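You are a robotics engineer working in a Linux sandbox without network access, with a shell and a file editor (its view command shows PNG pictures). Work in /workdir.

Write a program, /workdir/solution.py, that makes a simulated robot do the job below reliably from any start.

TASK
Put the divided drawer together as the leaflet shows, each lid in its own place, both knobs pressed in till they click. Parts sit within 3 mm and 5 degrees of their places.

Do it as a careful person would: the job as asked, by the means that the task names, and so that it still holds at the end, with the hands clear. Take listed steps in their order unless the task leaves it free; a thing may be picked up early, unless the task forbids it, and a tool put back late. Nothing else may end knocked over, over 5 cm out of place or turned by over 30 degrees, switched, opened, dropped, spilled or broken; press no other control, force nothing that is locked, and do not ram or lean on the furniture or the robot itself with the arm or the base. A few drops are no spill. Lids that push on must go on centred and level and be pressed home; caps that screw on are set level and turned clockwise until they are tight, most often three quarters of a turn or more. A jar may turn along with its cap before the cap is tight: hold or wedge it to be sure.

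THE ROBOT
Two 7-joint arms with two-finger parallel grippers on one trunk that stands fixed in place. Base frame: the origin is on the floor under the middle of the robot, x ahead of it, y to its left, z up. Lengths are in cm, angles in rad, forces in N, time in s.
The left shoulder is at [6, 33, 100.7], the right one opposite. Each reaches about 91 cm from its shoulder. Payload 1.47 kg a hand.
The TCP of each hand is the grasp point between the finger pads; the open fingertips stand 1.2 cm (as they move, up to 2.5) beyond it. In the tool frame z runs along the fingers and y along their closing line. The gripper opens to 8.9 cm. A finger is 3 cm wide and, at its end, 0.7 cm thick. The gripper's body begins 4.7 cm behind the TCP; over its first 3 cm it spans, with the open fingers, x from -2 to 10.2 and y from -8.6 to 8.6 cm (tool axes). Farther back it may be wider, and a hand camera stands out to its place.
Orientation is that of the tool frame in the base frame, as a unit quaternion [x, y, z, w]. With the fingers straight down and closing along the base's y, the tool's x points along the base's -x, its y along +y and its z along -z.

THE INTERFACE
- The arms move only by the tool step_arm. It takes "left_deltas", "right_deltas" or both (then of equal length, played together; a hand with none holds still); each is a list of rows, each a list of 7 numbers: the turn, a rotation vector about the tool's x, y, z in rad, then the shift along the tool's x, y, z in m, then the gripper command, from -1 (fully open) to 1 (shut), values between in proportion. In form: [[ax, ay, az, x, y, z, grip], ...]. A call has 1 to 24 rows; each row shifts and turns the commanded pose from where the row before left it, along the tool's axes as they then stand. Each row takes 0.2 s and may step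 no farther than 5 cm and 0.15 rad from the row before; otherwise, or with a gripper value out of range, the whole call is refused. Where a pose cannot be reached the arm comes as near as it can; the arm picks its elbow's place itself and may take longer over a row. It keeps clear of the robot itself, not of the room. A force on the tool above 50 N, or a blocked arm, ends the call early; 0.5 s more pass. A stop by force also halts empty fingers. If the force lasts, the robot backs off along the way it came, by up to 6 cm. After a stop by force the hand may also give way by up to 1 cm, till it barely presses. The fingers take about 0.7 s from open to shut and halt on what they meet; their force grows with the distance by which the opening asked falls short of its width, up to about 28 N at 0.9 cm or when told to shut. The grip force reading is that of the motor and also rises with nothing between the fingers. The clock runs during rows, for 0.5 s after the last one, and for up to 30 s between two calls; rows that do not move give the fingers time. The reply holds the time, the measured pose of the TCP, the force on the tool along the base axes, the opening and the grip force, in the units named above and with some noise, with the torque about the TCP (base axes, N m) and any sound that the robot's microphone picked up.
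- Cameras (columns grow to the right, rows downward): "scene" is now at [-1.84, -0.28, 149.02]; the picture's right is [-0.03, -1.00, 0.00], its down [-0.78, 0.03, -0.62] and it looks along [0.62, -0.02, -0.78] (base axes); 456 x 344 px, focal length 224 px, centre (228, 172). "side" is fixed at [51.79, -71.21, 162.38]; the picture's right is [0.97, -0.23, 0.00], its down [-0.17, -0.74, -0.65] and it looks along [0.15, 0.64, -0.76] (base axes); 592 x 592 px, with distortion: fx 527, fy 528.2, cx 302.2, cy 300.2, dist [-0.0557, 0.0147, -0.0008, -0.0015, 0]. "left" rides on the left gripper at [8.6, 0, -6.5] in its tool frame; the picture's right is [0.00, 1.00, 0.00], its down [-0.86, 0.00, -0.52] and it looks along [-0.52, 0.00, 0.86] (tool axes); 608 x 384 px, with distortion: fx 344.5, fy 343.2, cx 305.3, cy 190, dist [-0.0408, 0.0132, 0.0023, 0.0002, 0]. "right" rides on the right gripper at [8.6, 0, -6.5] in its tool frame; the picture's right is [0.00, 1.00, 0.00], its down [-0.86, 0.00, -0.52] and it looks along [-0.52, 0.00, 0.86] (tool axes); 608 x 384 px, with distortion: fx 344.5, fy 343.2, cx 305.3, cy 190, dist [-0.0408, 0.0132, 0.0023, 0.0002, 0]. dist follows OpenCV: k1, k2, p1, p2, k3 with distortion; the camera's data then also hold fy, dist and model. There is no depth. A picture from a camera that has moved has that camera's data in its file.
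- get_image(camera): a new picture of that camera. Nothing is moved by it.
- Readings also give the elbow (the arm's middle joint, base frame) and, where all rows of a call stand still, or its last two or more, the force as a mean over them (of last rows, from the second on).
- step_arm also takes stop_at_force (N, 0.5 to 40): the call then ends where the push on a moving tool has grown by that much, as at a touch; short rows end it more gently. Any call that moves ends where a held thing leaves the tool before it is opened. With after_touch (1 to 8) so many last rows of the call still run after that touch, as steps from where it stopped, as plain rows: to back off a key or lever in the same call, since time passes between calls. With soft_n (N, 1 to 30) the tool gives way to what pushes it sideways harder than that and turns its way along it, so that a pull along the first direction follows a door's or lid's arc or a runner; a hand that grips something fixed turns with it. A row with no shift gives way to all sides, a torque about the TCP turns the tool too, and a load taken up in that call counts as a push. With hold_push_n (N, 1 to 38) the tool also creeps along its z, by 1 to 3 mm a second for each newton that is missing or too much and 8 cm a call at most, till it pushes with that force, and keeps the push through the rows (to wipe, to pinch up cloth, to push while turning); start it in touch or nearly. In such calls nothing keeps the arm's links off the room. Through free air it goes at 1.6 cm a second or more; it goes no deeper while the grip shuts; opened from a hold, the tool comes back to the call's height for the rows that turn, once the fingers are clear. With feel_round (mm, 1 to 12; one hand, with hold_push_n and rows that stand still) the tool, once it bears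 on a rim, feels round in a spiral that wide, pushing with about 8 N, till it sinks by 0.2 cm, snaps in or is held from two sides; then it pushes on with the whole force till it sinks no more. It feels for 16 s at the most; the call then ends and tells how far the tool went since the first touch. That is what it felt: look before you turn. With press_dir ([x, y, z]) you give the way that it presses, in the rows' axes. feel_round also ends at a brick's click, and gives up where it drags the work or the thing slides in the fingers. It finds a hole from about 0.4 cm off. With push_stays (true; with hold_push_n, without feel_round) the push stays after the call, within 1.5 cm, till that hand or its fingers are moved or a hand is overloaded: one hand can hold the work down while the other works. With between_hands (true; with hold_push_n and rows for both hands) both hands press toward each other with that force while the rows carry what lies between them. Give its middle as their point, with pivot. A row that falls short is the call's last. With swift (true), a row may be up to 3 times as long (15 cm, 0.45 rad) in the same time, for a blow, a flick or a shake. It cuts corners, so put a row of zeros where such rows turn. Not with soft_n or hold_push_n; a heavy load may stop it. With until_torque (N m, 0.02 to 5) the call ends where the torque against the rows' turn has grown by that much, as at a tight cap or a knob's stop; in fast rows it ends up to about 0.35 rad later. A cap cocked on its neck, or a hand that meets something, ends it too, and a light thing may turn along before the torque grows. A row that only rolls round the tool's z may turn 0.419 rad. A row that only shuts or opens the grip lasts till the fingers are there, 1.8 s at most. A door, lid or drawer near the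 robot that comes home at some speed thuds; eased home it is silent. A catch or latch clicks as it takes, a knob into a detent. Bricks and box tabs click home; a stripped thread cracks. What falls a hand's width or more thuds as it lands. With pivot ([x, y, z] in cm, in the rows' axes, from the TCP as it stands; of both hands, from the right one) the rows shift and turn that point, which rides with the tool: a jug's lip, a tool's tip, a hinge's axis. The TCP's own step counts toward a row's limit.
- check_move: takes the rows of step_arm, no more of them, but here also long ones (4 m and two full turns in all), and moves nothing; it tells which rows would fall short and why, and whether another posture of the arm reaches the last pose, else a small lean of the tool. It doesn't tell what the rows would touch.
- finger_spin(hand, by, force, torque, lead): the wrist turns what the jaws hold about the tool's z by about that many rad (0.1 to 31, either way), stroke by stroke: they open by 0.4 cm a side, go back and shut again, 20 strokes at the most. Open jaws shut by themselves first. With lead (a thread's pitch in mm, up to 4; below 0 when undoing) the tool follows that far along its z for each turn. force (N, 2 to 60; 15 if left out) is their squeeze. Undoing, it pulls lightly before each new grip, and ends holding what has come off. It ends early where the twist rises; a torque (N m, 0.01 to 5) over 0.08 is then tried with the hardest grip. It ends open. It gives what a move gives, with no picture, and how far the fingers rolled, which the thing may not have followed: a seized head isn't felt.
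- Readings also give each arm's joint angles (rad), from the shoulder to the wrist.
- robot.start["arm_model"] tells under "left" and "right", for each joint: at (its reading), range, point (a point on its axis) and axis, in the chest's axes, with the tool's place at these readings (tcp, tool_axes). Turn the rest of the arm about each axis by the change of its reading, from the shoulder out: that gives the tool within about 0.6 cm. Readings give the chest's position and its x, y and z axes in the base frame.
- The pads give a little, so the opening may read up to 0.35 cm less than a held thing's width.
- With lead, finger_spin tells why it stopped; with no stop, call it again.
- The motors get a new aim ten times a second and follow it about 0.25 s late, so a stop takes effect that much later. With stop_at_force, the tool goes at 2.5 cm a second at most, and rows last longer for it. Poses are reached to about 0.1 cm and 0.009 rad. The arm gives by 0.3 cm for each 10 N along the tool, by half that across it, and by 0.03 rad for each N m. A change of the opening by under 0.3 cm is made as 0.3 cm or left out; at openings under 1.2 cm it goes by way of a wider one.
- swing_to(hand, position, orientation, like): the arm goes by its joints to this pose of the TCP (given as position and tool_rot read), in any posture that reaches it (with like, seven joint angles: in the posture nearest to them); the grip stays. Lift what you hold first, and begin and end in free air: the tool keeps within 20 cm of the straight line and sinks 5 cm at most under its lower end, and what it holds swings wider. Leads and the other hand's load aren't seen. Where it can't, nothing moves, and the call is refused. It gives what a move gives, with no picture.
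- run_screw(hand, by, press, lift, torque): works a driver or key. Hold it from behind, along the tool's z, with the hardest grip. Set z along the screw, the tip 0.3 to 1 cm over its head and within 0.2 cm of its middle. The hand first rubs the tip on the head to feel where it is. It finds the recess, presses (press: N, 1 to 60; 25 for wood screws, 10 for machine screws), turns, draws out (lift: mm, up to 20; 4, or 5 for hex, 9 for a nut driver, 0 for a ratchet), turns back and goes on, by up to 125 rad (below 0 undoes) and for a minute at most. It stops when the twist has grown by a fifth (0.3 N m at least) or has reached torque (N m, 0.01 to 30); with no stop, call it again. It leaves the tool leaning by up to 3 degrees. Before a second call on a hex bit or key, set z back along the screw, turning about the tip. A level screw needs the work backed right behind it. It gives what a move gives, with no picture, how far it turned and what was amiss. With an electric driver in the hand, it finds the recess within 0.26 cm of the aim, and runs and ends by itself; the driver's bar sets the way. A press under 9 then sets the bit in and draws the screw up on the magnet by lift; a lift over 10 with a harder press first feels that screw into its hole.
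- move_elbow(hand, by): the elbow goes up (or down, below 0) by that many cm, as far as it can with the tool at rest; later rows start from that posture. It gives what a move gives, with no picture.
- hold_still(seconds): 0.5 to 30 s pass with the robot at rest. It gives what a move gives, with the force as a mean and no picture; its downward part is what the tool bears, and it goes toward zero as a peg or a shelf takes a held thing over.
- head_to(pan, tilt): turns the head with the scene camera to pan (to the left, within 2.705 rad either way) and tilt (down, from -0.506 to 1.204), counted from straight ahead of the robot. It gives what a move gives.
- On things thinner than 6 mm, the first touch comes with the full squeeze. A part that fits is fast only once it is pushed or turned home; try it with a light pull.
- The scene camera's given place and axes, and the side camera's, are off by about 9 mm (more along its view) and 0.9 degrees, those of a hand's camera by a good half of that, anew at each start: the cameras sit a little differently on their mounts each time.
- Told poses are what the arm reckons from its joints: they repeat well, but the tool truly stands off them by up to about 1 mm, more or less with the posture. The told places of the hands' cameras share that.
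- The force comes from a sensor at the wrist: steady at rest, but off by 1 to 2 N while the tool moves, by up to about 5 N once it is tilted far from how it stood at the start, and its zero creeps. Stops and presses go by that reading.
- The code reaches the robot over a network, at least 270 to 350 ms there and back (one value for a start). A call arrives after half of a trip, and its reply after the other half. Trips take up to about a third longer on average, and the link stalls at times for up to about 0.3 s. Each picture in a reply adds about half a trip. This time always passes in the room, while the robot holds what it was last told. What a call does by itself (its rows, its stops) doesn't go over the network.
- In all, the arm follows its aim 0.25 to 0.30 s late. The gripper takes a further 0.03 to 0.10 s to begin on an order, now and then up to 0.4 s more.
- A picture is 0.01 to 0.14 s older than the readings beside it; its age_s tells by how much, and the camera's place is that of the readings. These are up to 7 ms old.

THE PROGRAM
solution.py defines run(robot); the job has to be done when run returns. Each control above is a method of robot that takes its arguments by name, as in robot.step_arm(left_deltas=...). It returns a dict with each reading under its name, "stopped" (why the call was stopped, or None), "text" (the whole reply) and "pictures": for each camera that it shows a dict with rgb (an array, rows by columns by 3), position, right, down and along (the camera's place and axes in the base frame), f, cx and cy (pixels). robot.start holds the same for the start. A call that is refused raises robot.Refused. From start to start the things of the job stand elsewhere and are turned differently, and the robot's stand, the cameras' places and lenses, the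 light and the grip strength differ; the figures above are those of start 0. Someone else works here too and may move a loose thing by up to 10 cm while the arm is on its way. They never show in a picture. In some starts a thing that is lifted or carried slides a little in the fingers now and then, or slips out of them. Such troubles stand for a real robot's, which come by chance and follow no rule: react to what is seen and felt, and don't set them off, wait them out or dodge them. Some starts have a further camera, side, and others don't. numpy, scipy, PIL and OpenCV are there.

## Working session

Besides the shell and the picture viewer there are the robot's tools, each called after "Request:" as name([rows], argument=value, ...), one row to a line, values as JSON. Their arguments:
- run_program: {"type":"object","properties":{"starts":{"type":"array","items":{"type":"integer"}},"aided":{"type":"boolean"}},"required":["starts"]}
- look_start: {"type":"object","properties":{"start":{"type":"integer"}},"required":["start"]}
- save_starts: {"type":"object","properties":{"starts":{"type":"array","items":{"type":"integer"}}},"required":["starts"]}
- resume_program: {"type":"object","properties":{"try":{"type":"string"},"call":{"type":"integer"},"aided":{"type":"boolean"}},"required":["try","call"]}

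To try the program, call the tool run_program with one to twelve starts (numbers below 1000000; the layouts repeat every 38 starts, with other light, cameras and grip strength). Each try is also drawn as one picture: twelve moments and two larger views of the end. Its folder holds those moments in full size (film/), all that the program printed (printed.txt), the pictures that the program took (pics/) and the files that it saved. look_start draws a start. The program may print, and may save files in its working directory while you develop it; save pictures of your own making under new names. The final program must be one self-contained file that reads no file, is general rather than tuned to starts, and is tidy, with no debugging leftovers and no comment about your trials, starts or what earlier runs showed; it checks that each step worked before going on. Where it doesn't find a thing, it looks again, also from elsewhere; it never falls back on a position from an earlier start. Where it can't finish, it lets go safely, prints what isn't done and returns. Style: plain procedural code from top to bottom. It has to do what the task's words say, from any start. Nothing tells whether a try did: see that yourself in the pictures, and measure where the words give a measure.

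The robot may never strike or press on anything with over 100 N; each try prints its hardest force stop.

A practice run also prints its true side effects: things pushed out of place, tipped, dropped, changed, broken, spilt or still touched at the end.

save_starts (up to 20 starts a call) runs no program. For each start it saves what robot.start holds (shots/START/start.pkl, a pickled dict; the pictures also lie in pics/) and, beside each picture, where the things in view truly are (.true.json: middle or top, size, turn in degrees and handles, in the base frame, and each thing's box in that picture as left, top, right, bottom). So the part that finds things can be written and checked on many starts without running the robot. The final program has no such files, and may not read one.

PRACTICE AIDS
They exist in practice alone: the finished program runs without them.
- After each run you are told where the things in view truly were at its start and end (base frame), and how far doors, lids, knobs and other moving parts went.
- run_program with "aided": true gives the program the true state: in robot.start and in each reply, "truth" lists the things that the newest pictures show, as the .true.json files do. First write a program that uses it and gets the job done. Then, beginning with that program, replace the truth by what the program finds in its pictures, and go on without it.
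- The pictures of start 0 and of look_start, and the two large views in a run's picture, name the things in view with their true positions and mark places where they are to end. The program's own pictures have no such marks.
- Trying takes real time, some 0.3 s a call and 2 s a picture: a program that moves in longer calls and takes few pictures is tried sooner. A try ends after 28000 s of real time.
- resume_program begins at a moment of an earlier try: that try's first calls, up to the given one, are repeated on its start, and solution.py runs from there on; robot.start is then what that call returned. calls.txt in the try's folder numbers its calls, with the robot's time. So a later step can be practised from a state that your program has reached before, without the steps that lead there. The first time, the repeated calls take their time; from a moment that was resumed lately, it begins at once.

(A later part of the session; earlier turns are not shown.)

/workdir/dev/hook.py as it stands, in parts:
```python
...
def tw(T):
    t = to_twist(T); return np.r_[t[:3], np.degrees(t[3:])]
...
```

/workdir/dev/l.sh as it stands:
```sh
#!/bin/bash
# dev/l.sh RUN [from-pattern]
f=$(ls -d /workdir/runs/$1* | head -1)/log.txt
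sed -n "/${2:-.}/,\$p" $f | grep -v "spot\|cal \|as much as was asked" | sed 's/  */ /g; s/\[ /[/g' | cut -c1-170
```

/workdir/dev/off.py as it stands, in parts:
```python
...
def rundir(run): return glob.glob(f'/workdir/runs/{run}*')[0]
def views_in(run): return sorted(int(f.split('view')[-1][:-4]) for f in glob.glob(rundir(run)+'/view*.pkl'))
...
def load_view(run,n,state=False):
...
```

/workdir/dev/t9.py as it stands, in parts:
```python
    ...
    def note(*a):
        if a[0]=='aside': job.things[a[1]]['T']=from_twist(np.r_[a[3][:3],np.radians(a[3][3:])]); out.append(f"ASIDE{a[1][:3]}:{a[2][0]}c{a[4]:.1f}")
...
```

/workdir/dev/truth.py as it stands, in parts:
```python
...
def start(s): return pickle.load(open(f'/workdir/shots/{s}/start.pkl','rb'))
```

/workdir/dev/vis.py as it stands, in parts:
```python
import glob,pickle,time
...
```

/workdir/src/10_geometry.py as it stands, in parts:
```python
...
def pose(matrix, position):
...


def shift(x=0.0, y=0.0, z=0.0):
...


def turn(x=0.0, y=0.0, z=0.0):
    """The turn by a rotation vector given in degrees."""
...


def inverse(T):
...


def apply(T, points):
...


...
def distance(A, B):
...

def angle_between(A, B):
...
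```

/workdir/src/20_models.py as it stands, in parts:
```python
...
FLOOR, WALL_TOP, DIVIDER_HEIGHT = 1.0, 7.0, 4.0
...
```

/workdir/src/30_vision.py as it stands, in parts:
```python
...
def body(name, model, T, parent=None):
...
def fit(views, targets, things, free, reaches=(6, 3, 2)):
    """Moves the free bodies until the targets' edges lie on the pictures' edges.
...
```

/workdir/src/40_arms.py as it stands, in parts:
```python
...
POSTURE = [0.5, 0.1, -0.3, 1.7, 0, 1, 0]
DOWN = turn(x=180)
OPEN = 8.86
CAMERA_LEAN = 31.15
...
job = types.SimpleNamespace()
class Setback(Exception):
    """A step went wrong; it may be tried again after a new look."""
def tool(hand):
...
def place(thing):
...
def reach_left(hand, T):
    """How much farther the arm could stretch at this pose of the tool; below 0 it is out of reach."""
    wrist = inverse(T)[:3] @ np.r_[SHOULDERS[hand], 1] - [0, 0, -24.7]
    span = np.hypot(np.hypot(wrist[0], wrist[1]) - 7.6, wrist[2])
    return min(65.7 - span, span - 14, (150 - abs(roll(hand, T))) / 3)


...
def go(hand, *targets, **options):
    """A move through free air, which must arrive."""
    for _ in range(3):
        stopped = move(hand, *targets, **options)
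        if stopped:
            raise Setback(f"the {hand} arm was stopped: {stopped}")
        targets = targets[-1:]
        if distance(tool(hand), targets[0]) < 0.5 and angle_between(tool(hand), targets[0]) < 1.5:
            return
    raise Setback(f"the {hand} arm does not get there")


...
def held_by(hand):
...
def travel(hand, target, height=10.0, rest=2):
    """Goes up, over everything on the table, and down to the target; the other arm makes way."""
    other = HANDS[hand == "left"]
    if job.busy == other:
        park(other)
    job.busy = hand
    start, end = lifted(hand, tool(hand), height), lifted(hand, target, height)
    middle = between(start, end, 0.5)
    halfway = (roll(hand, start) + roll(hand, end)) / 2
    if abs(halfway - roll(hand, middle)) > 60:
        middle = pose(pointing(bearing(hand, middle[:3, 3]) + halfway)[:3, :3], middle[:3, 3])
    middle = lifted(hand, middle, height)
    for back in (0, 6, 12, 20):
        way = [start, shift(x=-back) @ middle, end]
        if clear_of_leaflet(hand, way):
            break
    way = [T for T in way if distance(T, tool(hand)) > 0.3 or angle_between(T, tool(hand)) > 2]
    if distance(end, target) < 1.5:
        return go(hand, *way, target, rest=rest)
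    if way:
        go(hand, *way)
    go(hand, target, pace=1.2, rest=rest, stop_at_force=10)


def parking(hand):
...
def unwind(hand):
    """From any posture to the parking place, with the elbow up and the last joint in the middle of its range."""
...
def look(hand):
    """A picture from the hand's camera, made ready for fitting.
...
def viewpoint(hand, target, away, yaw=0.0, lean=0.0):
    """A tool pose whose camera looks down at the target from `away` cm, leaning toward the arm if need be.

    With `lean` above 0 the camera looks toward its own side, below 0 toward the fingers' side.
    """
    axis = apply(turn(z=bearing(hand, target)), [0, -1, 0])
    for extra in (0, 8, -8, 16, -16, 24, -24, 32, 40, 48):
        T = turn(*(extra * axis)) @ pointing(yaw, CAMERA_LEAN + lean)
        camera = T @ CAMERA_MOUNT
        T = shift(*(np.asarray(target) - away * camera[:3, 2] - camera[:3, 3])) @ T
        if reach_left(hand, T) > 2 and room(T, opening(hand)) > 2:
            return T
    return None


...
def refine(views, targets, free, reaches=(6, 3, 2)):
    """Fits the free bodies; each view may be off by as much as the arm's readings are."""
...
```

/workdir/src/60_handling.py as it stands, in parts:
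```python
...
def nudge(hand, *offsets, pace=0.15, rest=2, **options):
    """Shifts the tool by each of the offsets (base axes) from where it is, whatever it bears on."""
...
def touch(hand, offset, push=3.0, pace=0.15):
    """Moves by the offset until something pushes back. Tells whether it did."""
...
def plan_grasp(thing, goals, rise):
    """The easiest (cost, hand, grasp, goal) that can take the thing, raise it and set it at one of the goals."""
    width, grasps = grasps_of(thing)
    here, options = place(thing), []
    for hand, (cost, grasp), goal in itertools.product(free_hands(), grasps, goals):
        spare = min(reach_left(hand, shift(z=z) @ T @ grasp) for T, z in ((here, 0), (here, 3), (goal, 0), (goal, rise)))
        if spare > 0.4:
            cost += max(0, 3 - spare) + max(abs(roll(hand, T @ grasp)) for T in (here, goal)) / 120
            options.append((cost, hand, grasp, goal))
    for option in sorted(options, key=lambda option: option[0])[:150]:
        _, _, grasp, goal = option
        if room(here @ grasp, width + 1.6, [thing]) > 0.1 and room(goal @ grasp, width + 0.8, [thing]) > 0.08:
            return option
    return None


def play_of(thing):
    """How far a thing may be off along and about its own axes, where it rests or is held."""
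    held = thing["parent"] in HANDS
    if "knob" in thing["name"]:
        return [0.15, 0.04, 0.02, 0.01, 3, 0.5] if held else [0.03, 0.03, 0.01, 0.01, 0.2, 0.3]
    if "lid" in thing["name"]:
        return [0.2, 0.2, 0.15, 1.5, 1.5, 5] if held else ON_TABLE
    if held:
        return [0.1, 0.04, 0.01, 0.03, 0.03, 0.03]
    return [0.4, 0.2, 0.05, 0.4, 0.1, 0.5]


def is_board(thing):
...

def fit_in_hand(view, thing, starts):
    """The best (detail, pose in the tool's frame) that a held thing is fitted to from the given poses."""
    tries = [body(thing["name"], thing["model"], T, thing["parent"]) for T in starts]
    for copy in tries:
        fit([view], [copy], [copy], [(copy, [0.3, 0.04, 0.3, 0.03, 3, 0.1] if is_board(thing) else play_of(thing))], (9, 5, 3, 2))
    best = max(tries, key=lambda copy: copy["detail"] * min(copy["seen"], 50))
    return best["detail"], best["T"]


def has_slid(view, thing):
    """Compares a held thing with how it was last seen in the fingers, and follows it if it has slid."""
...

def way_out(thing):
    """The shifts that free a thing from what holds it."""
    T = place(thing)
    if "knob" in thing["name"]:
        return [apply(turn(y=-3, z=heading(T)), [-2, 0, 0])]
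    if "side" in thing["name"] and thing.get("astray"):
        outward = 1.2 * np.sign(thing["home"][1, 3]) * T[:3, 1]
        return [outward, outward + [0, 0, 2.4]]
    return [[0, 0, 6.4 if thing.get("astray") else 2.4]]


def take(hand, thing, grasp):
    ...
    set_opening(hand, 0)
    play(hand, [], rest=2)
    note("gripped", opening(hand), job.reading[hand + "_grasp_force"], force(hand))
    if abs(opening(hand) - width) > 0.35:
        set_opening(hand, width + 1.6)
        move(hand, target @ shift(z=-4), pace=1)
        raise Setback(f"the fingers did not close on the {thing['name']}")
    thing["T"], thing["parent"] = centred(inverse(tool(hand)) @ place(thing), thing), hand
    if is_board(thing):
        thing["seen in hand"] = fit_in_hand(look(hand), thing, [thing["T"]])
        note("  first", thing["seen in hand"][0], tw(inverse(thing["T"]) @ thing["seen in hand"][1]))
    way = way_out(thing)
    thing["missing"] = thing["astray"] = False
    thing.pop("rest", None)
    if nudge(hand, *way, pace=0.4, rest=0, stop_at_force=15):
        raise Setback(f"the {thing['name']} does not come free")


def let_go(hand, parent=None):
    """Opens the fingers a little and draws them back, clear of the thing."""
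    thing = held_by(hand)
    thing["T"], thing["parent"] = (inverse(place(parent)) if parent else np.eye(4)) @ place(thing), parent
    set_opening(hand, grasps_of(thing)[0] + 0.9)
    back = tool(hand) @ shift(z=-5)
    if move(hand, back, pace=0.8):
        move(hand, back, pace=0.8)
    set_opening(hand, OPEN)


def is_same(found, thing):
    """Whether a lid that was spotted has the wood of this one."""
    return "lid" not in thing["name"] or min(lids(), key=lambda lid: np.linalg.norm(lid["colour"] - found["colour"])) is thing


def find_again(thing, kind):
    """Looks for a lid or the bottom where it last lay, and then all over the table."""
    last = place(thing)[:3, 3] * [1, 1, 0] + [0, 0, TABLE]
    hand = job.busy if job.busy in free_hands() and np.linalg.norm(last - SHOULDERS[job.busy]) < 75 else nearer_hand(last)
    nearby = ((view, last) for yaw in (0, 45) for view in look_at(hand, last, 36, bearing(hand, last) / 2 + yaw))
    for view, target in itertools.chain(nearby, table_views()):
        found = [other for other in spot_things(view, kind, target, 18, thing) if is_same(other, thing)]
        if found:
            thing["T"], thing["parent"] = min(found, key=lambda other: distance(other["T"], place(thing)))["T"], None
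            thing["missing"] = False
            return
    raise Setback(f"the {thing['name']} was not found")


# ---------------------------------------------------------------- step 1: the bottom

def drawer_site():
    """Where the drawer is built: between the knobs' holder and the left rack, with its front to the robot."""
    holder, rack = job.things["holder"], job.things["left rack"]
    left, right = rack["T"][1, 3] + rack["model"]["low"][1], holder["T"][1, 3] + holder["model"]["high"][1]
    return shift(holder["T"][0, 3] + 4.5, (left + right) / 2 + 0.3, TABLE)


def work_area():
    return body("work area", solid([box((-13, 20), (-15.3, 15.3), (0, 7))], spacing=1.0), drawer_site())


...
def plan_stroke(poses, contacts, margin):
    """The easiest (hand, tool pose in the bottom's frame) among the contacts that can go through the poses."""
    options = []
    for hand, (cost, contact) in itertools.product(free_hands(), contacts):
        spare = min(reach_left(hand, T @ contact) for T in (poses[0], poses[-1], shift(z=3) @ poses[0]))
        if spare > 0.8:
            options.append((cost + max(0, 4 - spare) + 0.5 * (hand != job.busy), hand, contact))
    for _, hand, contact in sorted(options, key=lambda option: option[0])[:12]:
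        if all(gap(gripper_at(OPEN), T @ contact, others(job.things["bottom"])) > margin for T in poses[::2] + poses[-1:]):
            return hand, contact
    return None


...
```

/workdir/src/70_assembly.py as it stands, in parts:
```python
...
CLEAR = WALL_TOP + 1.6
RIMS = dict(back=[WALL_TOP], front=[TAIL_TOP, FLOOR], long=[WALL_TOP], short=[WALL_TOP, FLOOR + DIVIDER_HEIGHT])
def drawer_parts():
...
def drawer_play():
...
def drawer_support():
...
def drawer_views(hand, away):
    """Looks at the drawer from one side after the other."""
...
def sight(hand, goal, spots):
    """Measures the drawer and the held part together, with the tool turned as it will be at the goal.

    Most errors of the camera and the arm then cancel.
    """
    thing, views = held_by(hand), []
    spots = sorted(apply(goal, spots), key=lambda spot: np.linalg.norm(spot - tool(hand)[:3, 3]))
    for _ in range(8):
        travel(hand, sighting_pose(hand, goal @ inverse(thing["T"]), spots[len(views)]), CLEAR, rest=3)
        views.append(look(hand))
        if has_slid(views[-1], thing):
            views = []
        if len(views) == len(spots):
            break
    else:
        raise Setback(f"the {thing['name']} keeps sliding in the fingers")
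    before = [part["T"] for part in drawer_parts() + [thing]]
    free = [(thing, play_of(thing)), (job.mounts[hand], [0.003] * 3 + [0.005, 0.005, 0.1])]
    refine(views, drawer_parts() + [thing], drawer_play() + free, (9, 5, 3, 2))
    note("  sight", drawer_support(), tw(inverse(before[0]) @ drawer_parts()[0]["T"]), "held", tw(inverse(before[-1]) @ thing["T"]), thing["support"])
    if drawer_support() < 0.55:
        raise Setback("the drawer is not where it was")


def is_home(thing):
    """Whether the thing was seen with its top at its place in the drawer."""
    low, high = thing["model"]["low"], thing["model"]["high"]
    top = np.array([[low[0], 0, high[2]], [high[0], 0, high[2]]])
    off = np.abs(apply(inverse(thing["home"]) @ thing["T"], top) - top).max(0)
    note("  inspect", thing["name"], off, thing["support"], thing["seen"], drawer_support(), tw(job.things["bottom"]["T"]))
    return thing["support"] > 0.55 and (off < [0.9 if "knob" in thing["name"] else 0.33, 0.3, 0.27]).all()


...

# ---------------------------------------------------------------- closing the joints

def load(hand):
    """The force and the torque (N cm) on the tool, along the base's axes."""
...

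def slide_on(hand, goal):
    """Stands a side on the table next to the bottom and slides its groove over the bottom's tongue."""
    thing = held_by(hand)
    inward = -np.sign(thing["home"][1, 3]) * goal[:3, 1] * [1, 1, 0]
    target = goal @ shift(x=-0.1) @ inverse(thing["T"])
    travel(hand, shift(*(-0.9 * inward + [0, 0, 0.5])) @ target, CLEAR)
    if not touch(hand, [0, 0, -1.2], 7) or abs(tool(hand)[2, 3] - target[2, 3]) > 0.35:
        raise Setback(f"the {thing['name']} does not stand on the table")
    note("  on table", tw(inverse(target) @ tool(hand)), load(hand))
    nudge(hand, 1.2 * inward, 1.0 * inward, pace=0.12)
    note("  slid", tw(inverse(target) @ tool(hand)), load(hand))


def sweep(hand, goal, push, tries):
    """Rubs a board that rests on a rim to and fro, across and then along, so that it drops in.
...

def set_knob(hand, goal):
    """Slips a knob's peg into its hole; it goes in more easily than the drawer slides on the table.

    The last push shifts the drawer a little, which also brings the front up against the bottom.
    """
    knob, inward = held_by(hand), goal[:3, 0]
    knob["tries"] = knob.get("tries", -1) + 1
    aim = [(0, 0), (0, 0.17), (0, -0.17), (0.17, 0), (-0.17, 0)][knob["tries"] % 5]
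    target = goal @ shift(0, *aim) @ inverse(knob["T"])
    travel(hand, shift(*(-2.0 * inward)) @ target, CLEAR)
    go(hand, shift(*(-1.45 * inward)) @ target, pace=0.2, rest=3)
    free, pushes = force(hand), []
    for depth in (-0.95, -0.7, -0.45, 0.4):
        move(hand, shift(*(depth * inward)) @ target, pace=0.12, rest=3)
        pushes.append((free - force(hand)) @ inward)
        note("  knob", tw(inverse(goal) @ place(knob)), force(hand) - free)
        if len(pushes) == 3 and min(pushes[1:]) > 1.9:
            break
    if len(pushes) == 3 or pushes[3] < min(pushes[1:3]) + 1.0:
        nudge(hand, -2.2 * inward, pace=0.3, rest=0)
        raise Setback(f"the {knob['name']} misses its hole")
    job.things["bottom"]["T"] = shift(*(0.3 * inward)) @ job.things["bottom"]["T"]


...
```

View /workdir/v/a.png

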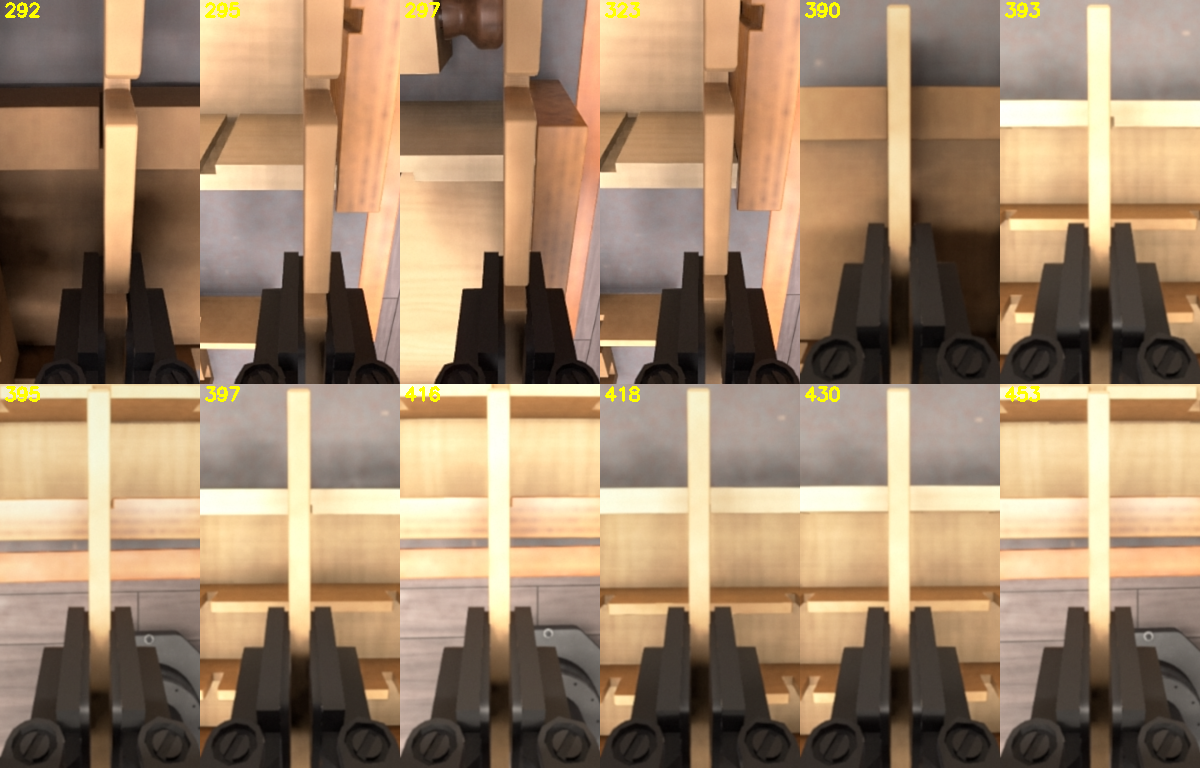

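```bash
cd /workdir && dev/l.sh 023_start54 "PUT short divider 2" | cut -c1-200 | head -20; grep -n "^ *46[0-3]\b\|^ *459\b" runs/023_start54/calls.txt | cut -c1-400; grep -n "^3[56][0-9] " runs/023_start54/joints.txt | sed -n 5,14p; grep "as much as was asked" runs/023_start54/log.txt | tail -3
```

```text
[445] PUT short divider 2 right 2.884 [-0.114 0. 3.159 179.562 -0. 12.556] [-0.55 -7.8 1. 0. 0. 0. ]
[451] take short divider 2 right [-0.101 -0.011 0.002 0.004 0.089 -0.206] 1.0 1.0 137
[456] gripped 0.59 26.5 [0.2 -0.06 0.96]
[457] first 1.0 [-0.131 -0.019 0.14 0.001 2.136 0. ]
[460] in hand 1.0 0.982 [0.043 0.004 -0.051 -0. -0.588 0.032]
[461] SOUND right hand out of reach, approached as far as the arm can: row 2 (row 2: joint 4 at its end (1 is at the shoulder); short by 2.6 cm and 0.0 rad)
[462] SOUND right hand out of reach, approached as far as the arm can: row 1 (row 1: joint 4 at its end (1 is at the shoulder); short by 3.1 cm and 0.0 rad)
[463] SOUND right hand out of reach, approached as far as the arm can: row 1 (row 1: joint 4 at its end (1 is at the shoulder); short by 3.1 cm and 0.0 rad)
[463] SETBACK the right arm does not get there
[464] SOUND right hand out of reach, approached as far as the arm can: row 2 (row 2: joint 4 at its end (1 is at the shoulder); short by 2.8 cm and 0.0 rad)
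[465] SOUND right hand out of reach, approached as far as the arm can: row 1 (row 1: joint 4 at its end (1 is at the shoulder); short by 3.2 cm and 0.0 rad)
[466] SOUND right hand out of reach, approached as far as the arm can: row 1 (row 1: joint 4 at its end (1 is at the shoulder); short by 3.2 cm and 0.0 rad)
[466] SETBACK the right arm does not get there
[467] SOUND right hand out of reach, approached as far as the arm can: row 1 (row 1: joint 4 at its end (1 is at the shoulder); short by 3.0 cm and 0.0 rad)
[468] SOUND right hand out of reach, approached as far as the arm can: row 1 (row 1: joint 4 at its end (1 is at the shoulder); short by 3.2 cm and 0.0 rad)
[469] SOUND right hand out of reach, approached as far as the arm can: row 1 (row 1: joint 4 at its end (1 is at the shoulder); short by 3.2 cm and 0.0 rad)
[469] SETBACK the right arm does not get there
[470] SOUND right hand out of reach, approached as far as the arm can: row 1 (row 1: joint 4 at its end (1 is at the shoulder); short by 3.0 cm and 0.0 rad)
[471] SOUND right hand out of reach, approached as far as the arm can: row 1 (row 1: joint 4 at its end (1 is at the shoulder); short by 3.3 cm and 0.0 rad)
[472] SOUND right hand out of reach, approached as far as the arm can: row 1 (row 1: joint 4 at its end (1 is at the shoulder); short by 3.3 cm and 0.0 rad)
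459:459 1016.7 s step_arm
460:460 1017.0 s get_image
461:461 1018.4 s step_arm
462:462 1019.5 s step_arm
463:463 1020.7 s step_arm
290:355 step_arm right [ 75. -11.  78.] [ 0.21  1.05  0.19  1.04 -0.24  0.94  0.43] [ 33. -26. 111.]
291:356 step_arm right [ 75. -11.  78.] [ 0.21  1.05  0.19  1.04 -0.24  0.94  0.43] [ 33. -26. 111.]
292:358 step_arm right [ 75. -11.  80.] [ 0.21  1.01  0.19  1.03 -0.24  0.99  0.42] [ 33. -26. 112.]
293:359 step_arm right [68.  8. 86.] [ 0.74  1.35 -0.92  0.35  0.82  1.45  0.46] [ 30. -16. 104.]
294:361 step_arm right [53.  8. 86.] [ 1.51  0.86 -1.03  1.58  0.74  1.04  0.3 ] [ 12.  -9. 118.]
295:363 step_arm right [68.  8. 86.] [ 0.83  1.27 -0.84  0.54  0.73  1.35  0.43] [ 29. -14. 106.]
296:365 step_arm right [53.  8. 86.] [ 1.55  0.86 -1.05  1.62  0.75  1.    0.3 ] [ 11.  -9. 118.]
297:367 step_arm right [64. 12. 84.] [ 0.99  1.22 -0.87  0.73  0.74  1.27  0.46] [ 25. -11. 108.]
298:368 step_arm right [64. 13. 84.] [ 0.99  1.22 -0.87  0.73  0.74  1.27  0.45] [ 25. -11. 108.]
299:369 step_arm right [64. 12. 84.] [ 0.99  1.23 -0.86  0.73  0.74  1.27  0.45] [ 25. -11. 107.]
[431] STOP step_arm stopped in row 3 (left hand): the force on the tool changed by as much as was asked; the commanded pose now lies on the row's line, as far along as th
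[433] STOP step_arm stopped in row 3 (left hand): the force on the tool changed by as much as was asked; the commanded pose now lies on the row's line, as far along as th
[435] STOP step_arm stopped in row 3 (left hand): the force on the tool changed by as much as was asked; the commanded pose now lies on the row's line, as far along as th
```

```bash
cd /workdir && cat dev/kin.py; python3 - <<'E'
import pickle
s=pickle.load(open('/workdir/shots/20/start.pkl','rb'))
m=s['arm_model']['right']
print(m.keys() if hasattr(m,'keys') else m)
for k,v in m.items(): print(k,v)
E
```

```text
import numpy as np
from scipy.spatial.transform import Rotation as Rot
def rot(v):
    v = np.asarray(v, float); a = np.linalg.norm(v)
    if a < 1e-12: return np.eye(3)
    x, y, z = v / a
    K = np.array([[0, -z, y], [z, 0, -x], [-y, x, 0]])
    return np.eye(3) + np.sin(a) * K + (1 - np.cos(a)) * K @ K
def rotvec(R): return Rot.from_matrix(R).as_rotvec()
class Kin:
    def __init__(s, start, h):
        m = start['arm_model'][h]
        C = np.array(start['chest axes']).T; c = np.array(start['chest position'])
        s.at = np.array(m['at']); s.rng = np.array(m['range'])
        s.P = np.array(m['point']) @ C.T + c; s.A = np.array(m['axis']) @ C.T
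        s.A /= np.linalg.norm(s.A, axis=1)[:, None]
        s.tcp = C @ m['tcp'] + c; s.R = C @ np.array(m['tool_axes']).T
    def fk(s, q):
        R = np.eye(3); t = np.zeros(3); P = []; A = []
        for i in range(7):
            P.append(R @ s.P[i] + t); A.append(R @ s.A[i])
            Q = rot(s.A[i] * (q[i] - s.at[i]))
            t = t + R @ (s.P[i] - Q @ s.P[i]); R = R @ Q
        return R @ s.tcp + t, R @ s.R, np.array(P), np.array(A)
    def ik(s, p, R, q0, pref=None, n=60):
        q = np.array(q0, float); pref = q.copy() if pref is None else pref
        for k in range(n):
            x, Rq, P, A = s.fk(q)
            e = np.r_[p - x, 30 * rotvec(R @ Rq.T)]
            J = np.r_[np.cross(A, x - P).T, 30 * A.T]
            Ji = J.T @ np.linalg.inv(J @ J.T + 1.0 * np.eye(6))
            dq = Ji @ e
            if k < n - 15: dq = dq + 0.2 * (np.eye(7) - Ji @ J) @ ((pref - q) * [0, 0, 1, 0, 0, 0, 0])
            dq *= min(1, 0.3 / (np.abs(dq).max() + 1e-9))
            q = np.clip(q + dq, s.rng[:, 0] + 0.03, s.rng[:, 1] - 0.03)
        return q, np.linalg.norm(e)
dict_keys(['at', 'range', 'point', 'axis', 'slides', 'tcp', 'tool_axes'])
at [1.01857, -0.44907, -0.3646, 2.10958, -0.15795, 1.4556, -2.43526]
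range [[-3.05433, 3.05433], [-2.02458, 2.05949], [-3.05433, 3.05433], [-0.05236, 3.15905], [-3.05433, 3.05433], [-1.65806, 3.10669], [-3.05433, 3.05433]]
point [[6.0, -33.0, 0.0], [6.0, -33.0, 0.0], [-0.67, -43.83, 26.4], [3.24, -41.05, 28.52], [30.59, -19.34, 32.22], [30.59, -19.34, 32.22], [36.39, -14.42, 22.53]]
axis [[0.0, 0.0, 1.0], [-0.8514, 0.5246, 0.0], [-0.2277, -0.3696, 0.9009], [-0.627, 0.7635, 0.1548], [0.7563, 0.6442, -0.1141], [-0.6485, 0.7612, -0.0016], [0.0017, -0.0007, -1.0]]
slides [False, False, False, False, False, False, False]
tcp [36.42, -14.43, 7.55]
tool_axes [[-1.0, 0.0006, -0.0017], [0.0006, 1.0, -0.0007], [0.0017, -0.0007, -1.0]]
```

```bash
cd /workdir && for d in runs/023*; do echo $d; ls -l --time-style=full-iso $d | awk '{print $7,$9}' | sort | sed -n '2p;$p' | cut -c1-40; ls -l --time-style=full-iso $d/pics | awk '{print $7,$9}' | sort | sed -n '2p;$p'; du -sh $d; done; df -h /workdir | tail -1; for s in 38 50 54; do dev/l.sh 023_start$s | sed '/CHECKPOINT bottom/q' | grep -v STOP | cut -c1-130 | grep "mount\|SETB\|bottom at\|colours\|CHECK\|aside"; done
```

```text
runs/023_start38
00:00:00.000000000 calls.txt
19:09:57.392347300 film
00:00:00.000000000 000_left.json
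00:00:00.000000000 779_right.png
56M	runs/023_start38
runs/023_start50
00:00:00.000000000 calls.txt
19:05:46.672336725 film
00:00:00.000000000 000_left.json
00:00:00.000000000 738_right.png
52M	runs/023_start50
runs/023_start54
00:00:00.000000000 calls.txt
19:00:19.788322938 film
00:00:00.000000000 000_left.json
00:00:00.000000000 515_right.png
39M	runs/023_start54
/dev/vda        252G  2.0G   80G   3% /
[30] mount left [-0.356 -0.576 -0.636 -0.015 -0.223 0.1 ] [0.022 0.023 0.041 0.03 0.029 0.065] [71.988 37.929 73.933 -0.044 0.046 
[44] mount right [-0.072 0.541 0.612 0.082 0.51 0.166] [0.026 0.029 0.044 0.044 0.038 0.084] [74.932 -25.508 74.019 0.069 0.013 0.
[50] colours [-0.324 1.807] [0.495 0.726] [1.263 0.977]
[50] CHECKPOINT survey cpu 32.151 robot time 134.1
[54] bottom at [9.931 0.55 0. 0. 0. -62.723] cpu 33.405
[62] bottom at [15.688 -5.807 0. 0. 0. -38.943] cpu 34.786
[70] bottom at [9.435 -4.094 0. 0. 0. -38.176] cpu 36.295
[77] bottom at [14.498 -6.8 0. 0. 0. -22.489] cpu 37.639
[84] SETBACK the left arm was stopped: stopped in row 3 (left hand): the held thing left the tool; the commanded pose is now the m
[90] bottom at [10.264 -1.358 0. 0. 0. -21.796] cpu 39.005
[97] bottom at [15.302 -2.262 0. 0. 0. -7.496] cpu 40.34
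[106] bottom at [12.033 -3.171 0. 0. 0. -6.907] cpu 41.578
[113] bottom at [14.52 -3.228 0. 0. 0. -0.01 ] cpu 42.879
[121] SETBACK the left arm was stopped: stopped in row 3 (left hand): the held thing left the tool; the commanded pose is now the 
[127] bottom at [1.626 -0.301 0. 0. 0. 4.867] cpu 44.756
[134] bottom at [3.529 -0.341 0. 0. 0. -0.28 ] cpu 46.371
[142] bottom at [0.067 -0.274 0. 0. 0. 0.153] cpu 48.145
[142] CHECKPOINT bottom cpu 48.147 robot time 380.9
[29] mount left [-0.168 -0.404 -0.083 0.568 0.213 -0.674] [0.022 0.023 0.042 0.029 0.029 0.068] [46.956 38.026 73.968 0.012 0.076 
[43] mount right [-0.159 -0.424 -0.28 0.306 -0.011 0.027] [0.026 0.028 0.041 0.042 0.038 0.076] [49.984 -25.5 74.012 0.058 0.002 0
[53] colours [1.644 0.992] [0.048 1.927] [0.353 0.924]
[53] CHECKPOINT survey cpu 33.865 robot time 139.2
[55] bottom at [15.684 5.193 0. 0. 0. -84.159] cpu 35.697
[63] bottom at [10.86 2.738 0. 0. 0. -85.46 ] cpu 37.101
[71] bottom at [13.711 -5.242 0. 0. 0. -61.385] cpu 38.52
[80] bottom at [10.092 -0.918 0. 0. 0. -45.686] cpu 40.217
[88] bottom at [17.445 -5.191 0. 0. 0. -21.522] cpu 41.826
[96] bottom at [25.049 -6.19 0. 0. 0. 1.925] cpu 43.939
[105] bottom at [0.204 -0.07 0. 0. 0. 4.634] cpu 46.293
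[112] bottom at [2.014 -0.098 0. 0. 0. 0.282] cpu 48.058
[120] bottom at [-0.176 0.406 0. 0. 0. -0.537] cpu 50.415
[120] CHECKPOINT bottom cpu 50.416 robot time 339.0
[30] mount left [-0.024 0.747 -0.493 -0.203 -0.223 -0.311] [0.022 0.023 0.041 0.031 0.029 0.065] [72.056 47.967 73.945 -0.006 -0.0
[44] mount right [0.228 -0.594 0.694 0.241 -0.089 -0.099] [0.026 0.029 0.046 0.043 0.039 0.084] [75.184 -15.604 74.039 0.025 -0.15
[54] colours [-0.148 1.92 ] [0.505 0.739] [0.733 1.005]
[54] CHECKPOINT survey cpu 35.563 robot time 146.5
[54] aside cherry lid left [60.771 -11.104 74. 0. 0. 0. ] 0.531
[65] SETBACK the left arm was stopped: stopped in row 6 (left hand): the held thing left the tool; the commanded pose is now the m
[70] aside cherry lid left [60.771 -11.104 74. 0. 0. 0. ] 0.531
[94] bottom at [11.26 -6.232 0. 0. 0. -13.007] cpu 40.028
[102] bottom at [11.683 -3.214 0. 0. 0. -12.412] cpu 41.399
[109] bottom at [16.302 -3.319 0. 0. 0. 0.336] cpu 43.397
[118] bottom at [0.628 0.064 0. 0. 0. 4.498] cpu 45.213
[121] SETBACK the bottom is not where it was
[127] bottom at [-4.016 -0.868 0. 0. 0. 4.53 ] cpu 46.959
[134] bottom at [-2.173 -0.911 0. 0. 0. 0.411] cpu 48.721
[142] bottom at [0.744 -0.133 0. 0. 0. 0.632] cpu 50.657
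[142] CHECKPOINT bottom cpu 50.659 robot time 358.0
```

```bash
cd /workdir && python3 - <<'E'
def sub(p, pairs):
    s=open(p).read()
    for a,b in pairs:
        assert s.count(a)==1,(p,a,s.count(a))
        s=s.replace(a,b)
    open(p,'w').write(s)
def cut(p,a,b):
    s=open(p).read(); return s[s.index(a):s.index(b)]
p='src/40_arms.py'
sub(p,[("min(65.7 - span,","min(64.3 - span,"),
('''    """How much farther the arm could stretch at this pose of the tool; below 0 it is out of reach."""''',
 '''    """How much farther the arm could stretch at this pose of the tool, with its elbow still a little bent."""'''),
('''        if stopped:
            raise Setback(f"the {hand} arm was stopped: {stopped}")
        targets = targets[-1:]
        if distance(tool(hand), targets[0]) < 0.5 and angle_between(tool(hand), targets[0]) < 1.5:
            return
''','''        if stopped and (held_by(hand) or "left the tool" not in stopped):
            raise Setback(f"the {hand} arm was stopped: {stopped}")
        targets = targets if stopped else targets[-1:]
        if distance(tool(hand), targets[-1]) < 0.5 and angle_between(tool(hand), targets[-1]) < 1.5:
            return
'''),
('''    job.busy = hand
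    travel(hand, parking(hand), rest=0)
    unwind(hand)
''','''    job.busy = hand
    if job.reading[hand + "_joint angles"][3] > STRAIGHT_ELBOW:
        travel(hand, parking(hand), rest=0)
    unwind(hand)
'''),
('''DOWN = turn(x=180)
''','''STRAIGHT_ELBOW = 0.4
DOWN = turn(x=180)
'''),
("if reach_left(hand, T) > 2 and room","if reach_left(hand, T) > 1 and room"),
])
p='src/60_handling.py'
sub(p,[('''        if spare > 0.4:
            cost += max(0, 3 - spare) + max''','''        if spare > 0:
            cost += max(0, 2 - spare) + max'''),
('''        if spare > 0.8:
            options.append((cost + max(0, 4 - spare)''','''        if spare > 0:
            options.append((cost + max(0, 3 - spare)'''),
("return [0.15, 0.04, 0.02, 0.01, 3, 0.5] if held","return [0.08, 0.04, 0.02, 0.01, 1.5, 0.5] if held"),
(cut(p,"def fit_in_hand","def way_out"),'''def fit_in_hand(view, thing, T, reaches=(3, 2)):
    """Fits a held thing near a pose in the tool's frame: how well it then agrees with the picture, and its pose."""
    copy = body(thing["name"], thing["model"], T, thing["parent"])
    play = [0.03, 0.03, 0.06, 0.03, 0.15, 0.1] if is_board(thing) else play_of(thing)
    fit([view], [copy], [copy], [(copy, play)], reaches)
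    return copy["detail"], copy["T"]


def follow_slide(view, thing):
    """Tells whether a held thing has sunk in the fingers since it was last seen, and if so notes by how much."""
    last, down = thing["seen in hand"], -view["hands"][thing["parent"]][2, :3]
    tries = [fit_in_hand(view, thing, shift(*(drop * down)) @ last) for drop in np.arange(0, 1.3, 0.12)]
    quality, T = max(tries, key=lambda entry: entry[0] - 0.08 * distance(entry[1], last))
    sunk = (T - last)[:3, 3] @ down
    note("  in hand", round(tries[0][0], 2), round(quality, 2), sunk)
    if quality < tries[0][0] + 0.12 or sunk < 0.15:
        return False
    note("SLID", thing["name"], tw(inverse(last) @ T))
    thing["T"], thing["seen in hand"] = shift(*(sunk * down)) @ thing["T"], T
    return True


'''),
('''    if is_board(thing):
        thing["seen in hand"] = fit_in_hand(look(hand), thing, [thing["T"]])
        note("  first", thing["seen in hand"][0], tw(inverse(thing["T"]) @ thing["seen in hand"][1]))
''','''    _, thing["seen in hand"] = fit_in_hand(look(hand), thing, thing["T"], (7, 4, 3, 2))
    note("  first", _, tw(inverse(thing["T"]) @ thing["seen in hand"]))
'''),
])
p='src/70_assembly.py'
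sub(p,[("        if has_slid(views[-1], thing):","        if follow_slide(views[-1], thing):"),
(cut(p,"def is_home","# ---------------------------------------------------------------- closing"),'''def home_in_frame(thing):
    """A part's home, shifted as far as the other boards stand off theirs."""
    offsets = [(part["T"] - part["home"])[:3, 3] for part in drawer_parts()[1:] if is_board(part) and part is not thing]
    return shift(*np.mean(offsets or [np.zeros(3)], 0)) @ thing["home"]


def is_home(thing):
    """Whether the thing was seen with both ends of its top at their places."""
    low, high = thing["model"]["low"], thing["model"]["high"]
    top = np.array([[low[0], 0, high[2]], [high[0], 0, high[2]]])
    off = apply(inverse(home_in_frame(thing)) @ thing["T"], top) - top
    note("  inspect", thing["name"], np.round(off[0], 2), np.round(off[1], 2), thing["support"], thing["seen"], drawer_support(), tw(job.things["bottom"]["T"])[[0, 1, 5]])
    return thing["support"] > 0.55 and (np.abs(off) < [0.9 if "knob" in thing["name"] else 0.5, 0.45, 0.27]).all()


def inspect(hand, thing):
    """Checks on a part that was just put in; if it is not at home, it counts as astray."""
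    views = []
    spread = [0.1, 0.1, 0.4, 0.3, 1, 0.5] if is_board(thing) else [0.3, 0.3, 0.02, 0.3, 0.3, 2]
    for view in itertools.islice(drawer_views(hand, 30), 3):
        views.append(view)
        thing["T"] = thing["rest"] = home_in_frame(thing)
        free = [entry for entry in drawer_play() if entry[0] is not thing] + [(thing, spread)]
        refine(views, drawer_parts(), free, (9, 5, 3, 2))
        if is_home(thing):
            thing["rest"] = thing["home"]
            return
    del thing["rest"]
    thing["astray"], thing["missing"] = True, thing["support"] < 0.55
    raise Setback(f"the {thing['name']} does not sit in its place")


'''),
('''def slide_on(hand, goal):''','''def hover(hand, goal):
    """Brings the held part to the goal, and returns the shift that its slide in the fingers has called for."""
    thing = held_by(hand)
    for _ in range(3):
        travel(hand, goal @ inverse(thing["T"]), CLEAR, rest=3)
        if not follow_slide(look(hand), thing):
            return
    raise Setback(f"the {thing['name']} keeps sliding in the fingers")


def slide_on(hand, goal):'''.replace(", and returns the shift that its slide in the fingers has called for"," in free air, and makes sure that it has not slid on the way")),
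('''    target = goal @ shift(x=-0.1) @ inverse(thing["T"])
    travel(hand, shift(*(-0.9 * inward + [0, 0, 0.5])) @ target, CLEAR)
    if not touch(hand, [0, 0, -1.2], 7) or abs(tool(hand)[2, 3] - target[2, 3]) > 0.35:
''','''    goal = goal @ shift(x=-0.1)
    hover(hand, shift(*(-0.9 * inward + [0, 0, 1.0])) @ goal)
    target = goal @ inverse(thing["T"])
    if not touch(hand, [0, 0, -1.9], 7) or tool(hand)[2, 3] - target[2, 3] > 0.8:
'''),
(cut(p,"    thing = held_by(hand)\n    target = goal @ inverse(thing[\"T\"])\n    rises","def set_knob"),'''    thing = held_by(hand)
    rises = [rim - thing["home"][2, 3] for rim in RIMS[thing["name"].split()[0]]]
    if thing["name"] == "front":
        hover(hand, shift(*(-0.25 * goal[:3, 1] + [0, 0, WALL_TOP + 0.7])) @ goal)
        above = shift(z=rises[0] + 0.5) @ goal @ inverse(thing["T"])
        go(hand, shift(*(-0.25 * goal[:3, 1])) @ above, above, pace=0.2, rest=3, stop_at_force=6)
    else:
        hover(hand, shift(z=rises[0] + 0.8) @ goal)
    note("  over", tw(inverse(goal) @ place(thing)))
    free, stuck_at, tries = load(hand), np.inf, 0
    for _ in range(80):
        height, push = place(thing)[2, 3] - goal[2, 3], load(hand) - free
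        if push[2] > 2 or np.linalg.norm(push[3:5]) > 14: note("  step", tw(inverse(goal) @ place(thing)), push)
        if push[2] < 3.5 and np.linalg.norm(push[3:5]) < 17:
            rise = max([rise for rise in rises if rise < height + 0.5] + [0])
            if height > rise + 1.1:
                touch(hand, [0, 0, rise + 0.7 - height], 5, pace=0.25)
                play(hand, [], rest=2)
            else:
                nudge(hand, [0, 0, -0.17], rest=3)
            continue
        tries, stuck_at = tries + 1 if stuck_at - height < 0.3 else 0, height
        if height < 0.3 or height < 0.85 and tries == 2:
            return
        if tries == 6:
            break
        sweep(hand, goal, push, tries)
    raise Setback(f"the {thing['name']} does not go down its grooves")


def set_lid(hand, goal):
    thing = held_by(hand)
    hover(hand, shift(z=1.6) @ goal)
    landed = touch(hand, [0, 0, -2.3], 5)
    follow_slide(look(hand), thing)
    note("  lid", tw(inverse(goal) @ place(thing)), load(hand))
    if not landed or place(thing)[2, 3] > goal[2, 3] + 0.35:
        raise Setback(f"the {thing['name']} does not go into its cell")


'''),
('''    target = goal @ shift(0, *aim) @ inverse(knob["T"])
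    travel(hand, shift(*(-2.0 * inward)) @ target, CLEAR)
''','''    hover(hand, goal @ shift(-2.0, *aim))
    target = goal @ shift(0, *aim) @ inverse(knob["T"])
'''),
("(-0.95, -0.7, -0.45, 0.4)","(-0.95, -0.7, -0.45, 0.7)"),
("shift(*(0.3 * inward)) @ job","shift(*(0.6 * inward)) @ job"),
])
E
grep -n "def hover" -A9 src/70_assembly.py; python3 dev/t9.py $(seq 0 2 37) > /tmp/o1.txt & python3 dev/t9.py $(seq 1 2 37) > /tmp/o2.txt; wait; cat /tmp/o1.txt /tmp/o2.txt | sort -n | grep -E "FAIL|[rl][4-9]\.|ASIDE.*[cs]l:" | sed 's/ls:[^ ]* //; s/bb:[^ ]* //; s/l1:[^ ]* l2:[^ ]* //'
```

```text
135:def hover(hand, goal):
136-    """Brings the held part to the goal in free air, and makes sure that it has not slid on the way."""
137-    thing = held_by(hand)
138-    for _ in range(3):
139-        travel(hand, goal @ inverse(thing["T"]), CLEAR, rest=3)
140-        if not follow_slide(look(hand), thing):
141-            return
142-    raise Setback(f"the {thing['name']} keeps sliding in the fingers")
143-
144-
0 2s rs:r1.2 ff:l0.5 s1:r4.3[t22] s2:r3.0[t15] s3:r1.2[t0] s4:r0.3[t0] ml:r2.0 wl:r3.5 cl:r8.1 rk:r1.3 lk:r3.8
1 3s rs:r0.3 ff:l0.5 s1:r0.4[t0] s2:r0.4[t0] s3:r0.4[t0] s4:r0.3[t0] ml:r0.4 wl:r0.3 cl:r0.4 rk:r1.4 lk:r4.0
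3 3s ASIDEche:lc0.3 rs:r0.8 ff:l0.6 s1:l4.2[t22] s2:r4.8[t22] s3:r3.1[t15] s4:r0.3[t0] ml:r3.4 wl:r4.7 cl:l0.3 rk:l1.3 lk:r3.9
5 3s rs:r1.3 ff:l0.6 s1:r1.6[t0] s1:l0.2[t0] s2:r4.2[t22] s3:r3.0[t15] s4:r1.1[t0] ml:r3.4 wl:l3.2 cl:l1.9 rk:l1.4 lk:r3.8
8 3s ASIDEwal:rc0.1 rs:r0.2 ff:l0.4 s1:r0.3[t0] s2:r0.3[t0] s3:r0.3[t0] s4:r0.2[t0] ml:r0.3 wl:r0.3 cl:r0.3 rk:r1.3 lk:r3.8
11 4s ASIDEche:rc0.2 rs:r0.2 ff:l0.5 s1:r0.4[t0] s2:r0.3[t0] s3:r0.3[t0] s4:r0.3[t0] ml:r0.3 wl:r0.4 cl:r0.3 rk:r1.4 lk:r3.9
12 3s rs:r0.4 ff:l0.4 s1:l0.4[t0] s2:r0.5[t0] s3:r0.4[t0] s4:r0.4[t0] ml:r0.3 wl:l0.2 cl:r0.3 rk:r1.5 lk:l4.1
13 3s ASIDEche:rc2.0 rs:r0.2 ff:l0.5 s1:r3.1[t15] s2:r0.6[t0] s3:r0.3[t0] s4:r0.3[t0] ml:r0.3 wl:r2.0 cl:r0.3 rk:r1.4 lk:r3.9
15 4s ASIDEwal:rc0.4 ASIDEche:rc0.2 rs:r0.2 ff:l0.5 s1:r0.4[t0] s2:r0.3[t0] s3:r0.3[t0] s4:r0.3[t0] ml:r0.3 wl:r0.4 cl:r0.3 rk:r1.4 lk:r3.9
16 4s ASIDEche:lc1.8 rs:r2.2 ff:l1.4 s1:r3.0[t15] s1:l0.2[t0] s2:r3.0[t15] s2:l0.2[t0] s3:r4.0[t22] s4:r3.0[t15] ml:r4.8 wl:r6.1 cl:l1.8 rk:l1.3 lk:r3.8
17 3s rs:l0.3 ff:l0.6 s1:l0.3[t0] s2:r1.3[t0] s3:r0.4[t0] s4:r0.4[t0] ml:r0.3 wl:l0.4 cl:r0.3 rk:l1.4 lk:r4.0
19 4s ASIDEwal:rc0.3 rs:r1.2 ff:l0.5 s1:r3.0[t15] s2:r1.3[t0] s3:r0.3[t0] s4:r0.2[t0] ml:r0.5 wl:r2.0 cl:r0.3 rk:r1.3 lk:r3.8
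20 3s ASIDEche:lc0.2 rs:r0.4 ff:l0.4 s1:l0.4[t0] s2:r0.5[t0] s3:r0.4[t0] s4:r0.4[t0] ml:r0.3 wl:r0.3 cl:r0.3 rk:r1.5 lk:l4.1
22 5s ASIDEwal:rc0.2 ASIDEche:lc0.6 rs:r0.2 ff:l0.5 s1:r3.1[t15] s2:r0.6[t0] s3:r0.3[t0] s4:r0.3[t0] ml:r0.3 wl:r2.0 cl:l0.2 rk:r1.4 lk:r3.9
24 3s ASIDEche:rc0.7 rs:r0.3 ff:l0.5 s1:r0.4[t0] s2:r0.4[t0] s3:r0.4[t0] s4:r0.3[t0] ml:r0.4 wl:r0.3 cl:l0.3 rk:r1.4 lk:r4.0
27 3s ASIDEche:rc0.4 rs:r0.2 ff:l0.5 s1:r0.4[t0] s2:r0.3[t0] s3:r0.3[t0] s4:r0.3[t0] ml:r0.3 wl:r0.4 cl:r0.3 rk:r1.4 lk:r3.9
30 4s ASIDEmap:lc4.5 rs:r0.2 ff:l0.4 s1:r0.3[t0] s2:r0.3[t0] s3:r0.3[t0] s4:r0.2[t0] ml:l0.3 wl:r0.3 cl:r1.2 rk:r1.3 lk:r3.8
33 3s ASIDEche:lc0.5 rs:r0.8 ff:l0.6 s1:l4.2[t22] s2:r4.8[t22] s3:r3.1[t15] s4:r0.3[t0] ml:r3.4 wl:l0.7 cl:l0.3 rk:l1.3 lk:r3.9
34 3s rs:r0.8 ff:l0.6 s1:l4.2[t22] s2:r4.8[t22] s3:r3.1[t15] s4:r0.3[t0] ml:r3.4 wl:r4.9 cl:l0.2 rk:l1.3 lk:r3.9
36 3s rs:r1.3 ff:l0.6 s1:r1.6[t0] s1:l0.2[t0] s2:r4.2[t22] s3:r3.0[t15] s4:r1.1[t0] ml:r4.3 wl:l3.1 cl:r2.0 rk:l1.4 lk:r3.8
```

```bash
cd /workdir && cat > dev/t10.py <<'E'
# offline: replay slide detection on a run's views
exec(open('/workdir/dev/off.py').read())
run=sys.argv[1]; cur=None; out=[]
def note(*a):
    if a[0]=='  in hand': out.append(f"{n}:{a[1]}" + (f"/{a[2]}@{a[3]:.2f}" if a[2]>a[1]+0.04 else ""))
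    if a[0]=='SLID': out.append('SLID')
for n in views_in(run):
    d=pickle.load(open(rundir(run)+f'/view{n:03d}.pkl','rb'))
    held=[k for k,(T,p) in d['things'].items() if p==d['hand']]
    if not held: cur=None if d['hand']==(cur and cur['parent']) else cur; continue
    v=load_view(run,n,True); t=job.things[held[0]]
    if cur is None or cur['name']!=t['name']:
        print(' '.join(out)); cur=t; q,t['seen in hand']=fit_in_hand(v,t,t['T'],(7,4,3,2)); out=[t['name'],f'{q:.2f}']
    else: follow_slide(v,cur)
print(' '.join(out))
E
python3 dev/t10.py 023_start38 > /tmp/o1.txt & python3 dev/t10.py 023_start54; wait; cat /tmp/o1.txt; python3 dev/t10.py 023_start50
```

```text
left side 0.84 156:0.85/0.9@0.01
right side 0.95 179:0.67/0.81@0.54 SLID 181:0.85
back 0.70 204:0.84 206:0.78
front 0.80 239:0.9 241:0.48/0.92@0.42 SLID 243:0.94 245:0.92
long divider 1 0.84 289:0.85 291:0.83
long divider 2 0.83 324:0.79 326:0.84
short divider 1 1.00 360:0.98 362:1.0 364:0.97 366:1.0
short divider 1 0.59 405:0.78/0.98@0.32 SLID 407:0.99 409:0.98 411:0.98 413:1.0
short divider 2 1.00 460:0.99

left side 0.90 156:0.99
right side 0.80 179:0.63/0.77@0.03 181:0.74 183:0.68/0.82@0.05
back 0.83 206:0.9 208:0.83 210:0.95
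front 0.66 252:0.79 254:0.73/0.8@-0.00 256:0.8
long divider 1 0.77 295:0.8 297:0.58/0.82@0.16 SLID 323:0.6/0.83@0.38 SLID 325:0.83 327:0.82
long divider 2 0.70 359:0.77 361:0.68
short divider 1 1.00 393:0.98 395:0.75 397:0.94 399:0.94 401:0.94 403:0.98 405:0.95 407:0.94 416:0.99 418:0.96 420:0.95 422:0.94 424:0.98 426:0.98 428:0.95 430:0.94 453:0.73 455:0.71 457:0.98 459:0.73 461:0.96 497:0.19/0.76@1.19 SLID 499:0.69 501:0.66 532:0.48/0.79@0.68 SLID 534:0.72 536:0.71 538:0.56 540:0.54 542:0.62 544:0.64
short divider 2 1.00 587:0.91/0.96@0.25 589:0.93 591:0.8/0.96@0.38 SLID 593:0.91 595:0.93 597:0.96 599:0.93 601:0.96 610:0.91 612:0.94 614:0.89 616:0.94 618:0.91 620:0.93 622:0.94 624:0.93 633:0.91/0.96@0.14 635:0.94 637:0.91 639:0.91 641:0.93 643:0.94 645:0.89/0.94@0.03 647:0.91/0.96@0.14 656:0.89/0.94@0.03 658:0.94 660:0.93 662:0.87/0.93@0.02 664:0.94 666:0.96 668:0.91 670:0.93 679:0.89 681:0.89/0.96@0.03 683:0.94 685:0.91 687:0.91/0.96@0.11 689:0.95 691:0.87/0.97@0.50 693:0.87/0.95@0.49 701:0.91 703:0.95 705:0.89/0.97@0.51 707:0.87/0.95@0.50 709:0.91 711:0.89/0.97@0.51 713:0.87/0.95@0.43 715:0.87/0.97@0.60

left side 0.73 134:0.76
right side 0.68 157:0.8
right side 0.83 189:0.83
back 0.84 212:0.84 214:0.89 216:0.91 218:0.81 220:0.89 222:0.95 224:0.84 226:0.96
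front 0.80 258:0.83 260:0.86 262:0.86 264:0.89
long divider 1 0.83 303:0.76 305:0.82
long divider 2 0.82 337:0.81 339:0.74
short divider 1 0.86 371:0.95/1.0@0.12 373:1.0
short divider 2 0.95 413:1.0 415:0.76/0.86@0.07
short divider 3 0.90 455:1.0 457:0.9
short divider 4 0.90 498:1.0 500:0.9
maple lid 0.66
walnut lid 0.92
cherry lid 0.66
right knob 0.66 624:0.66
left knob 0.53
```

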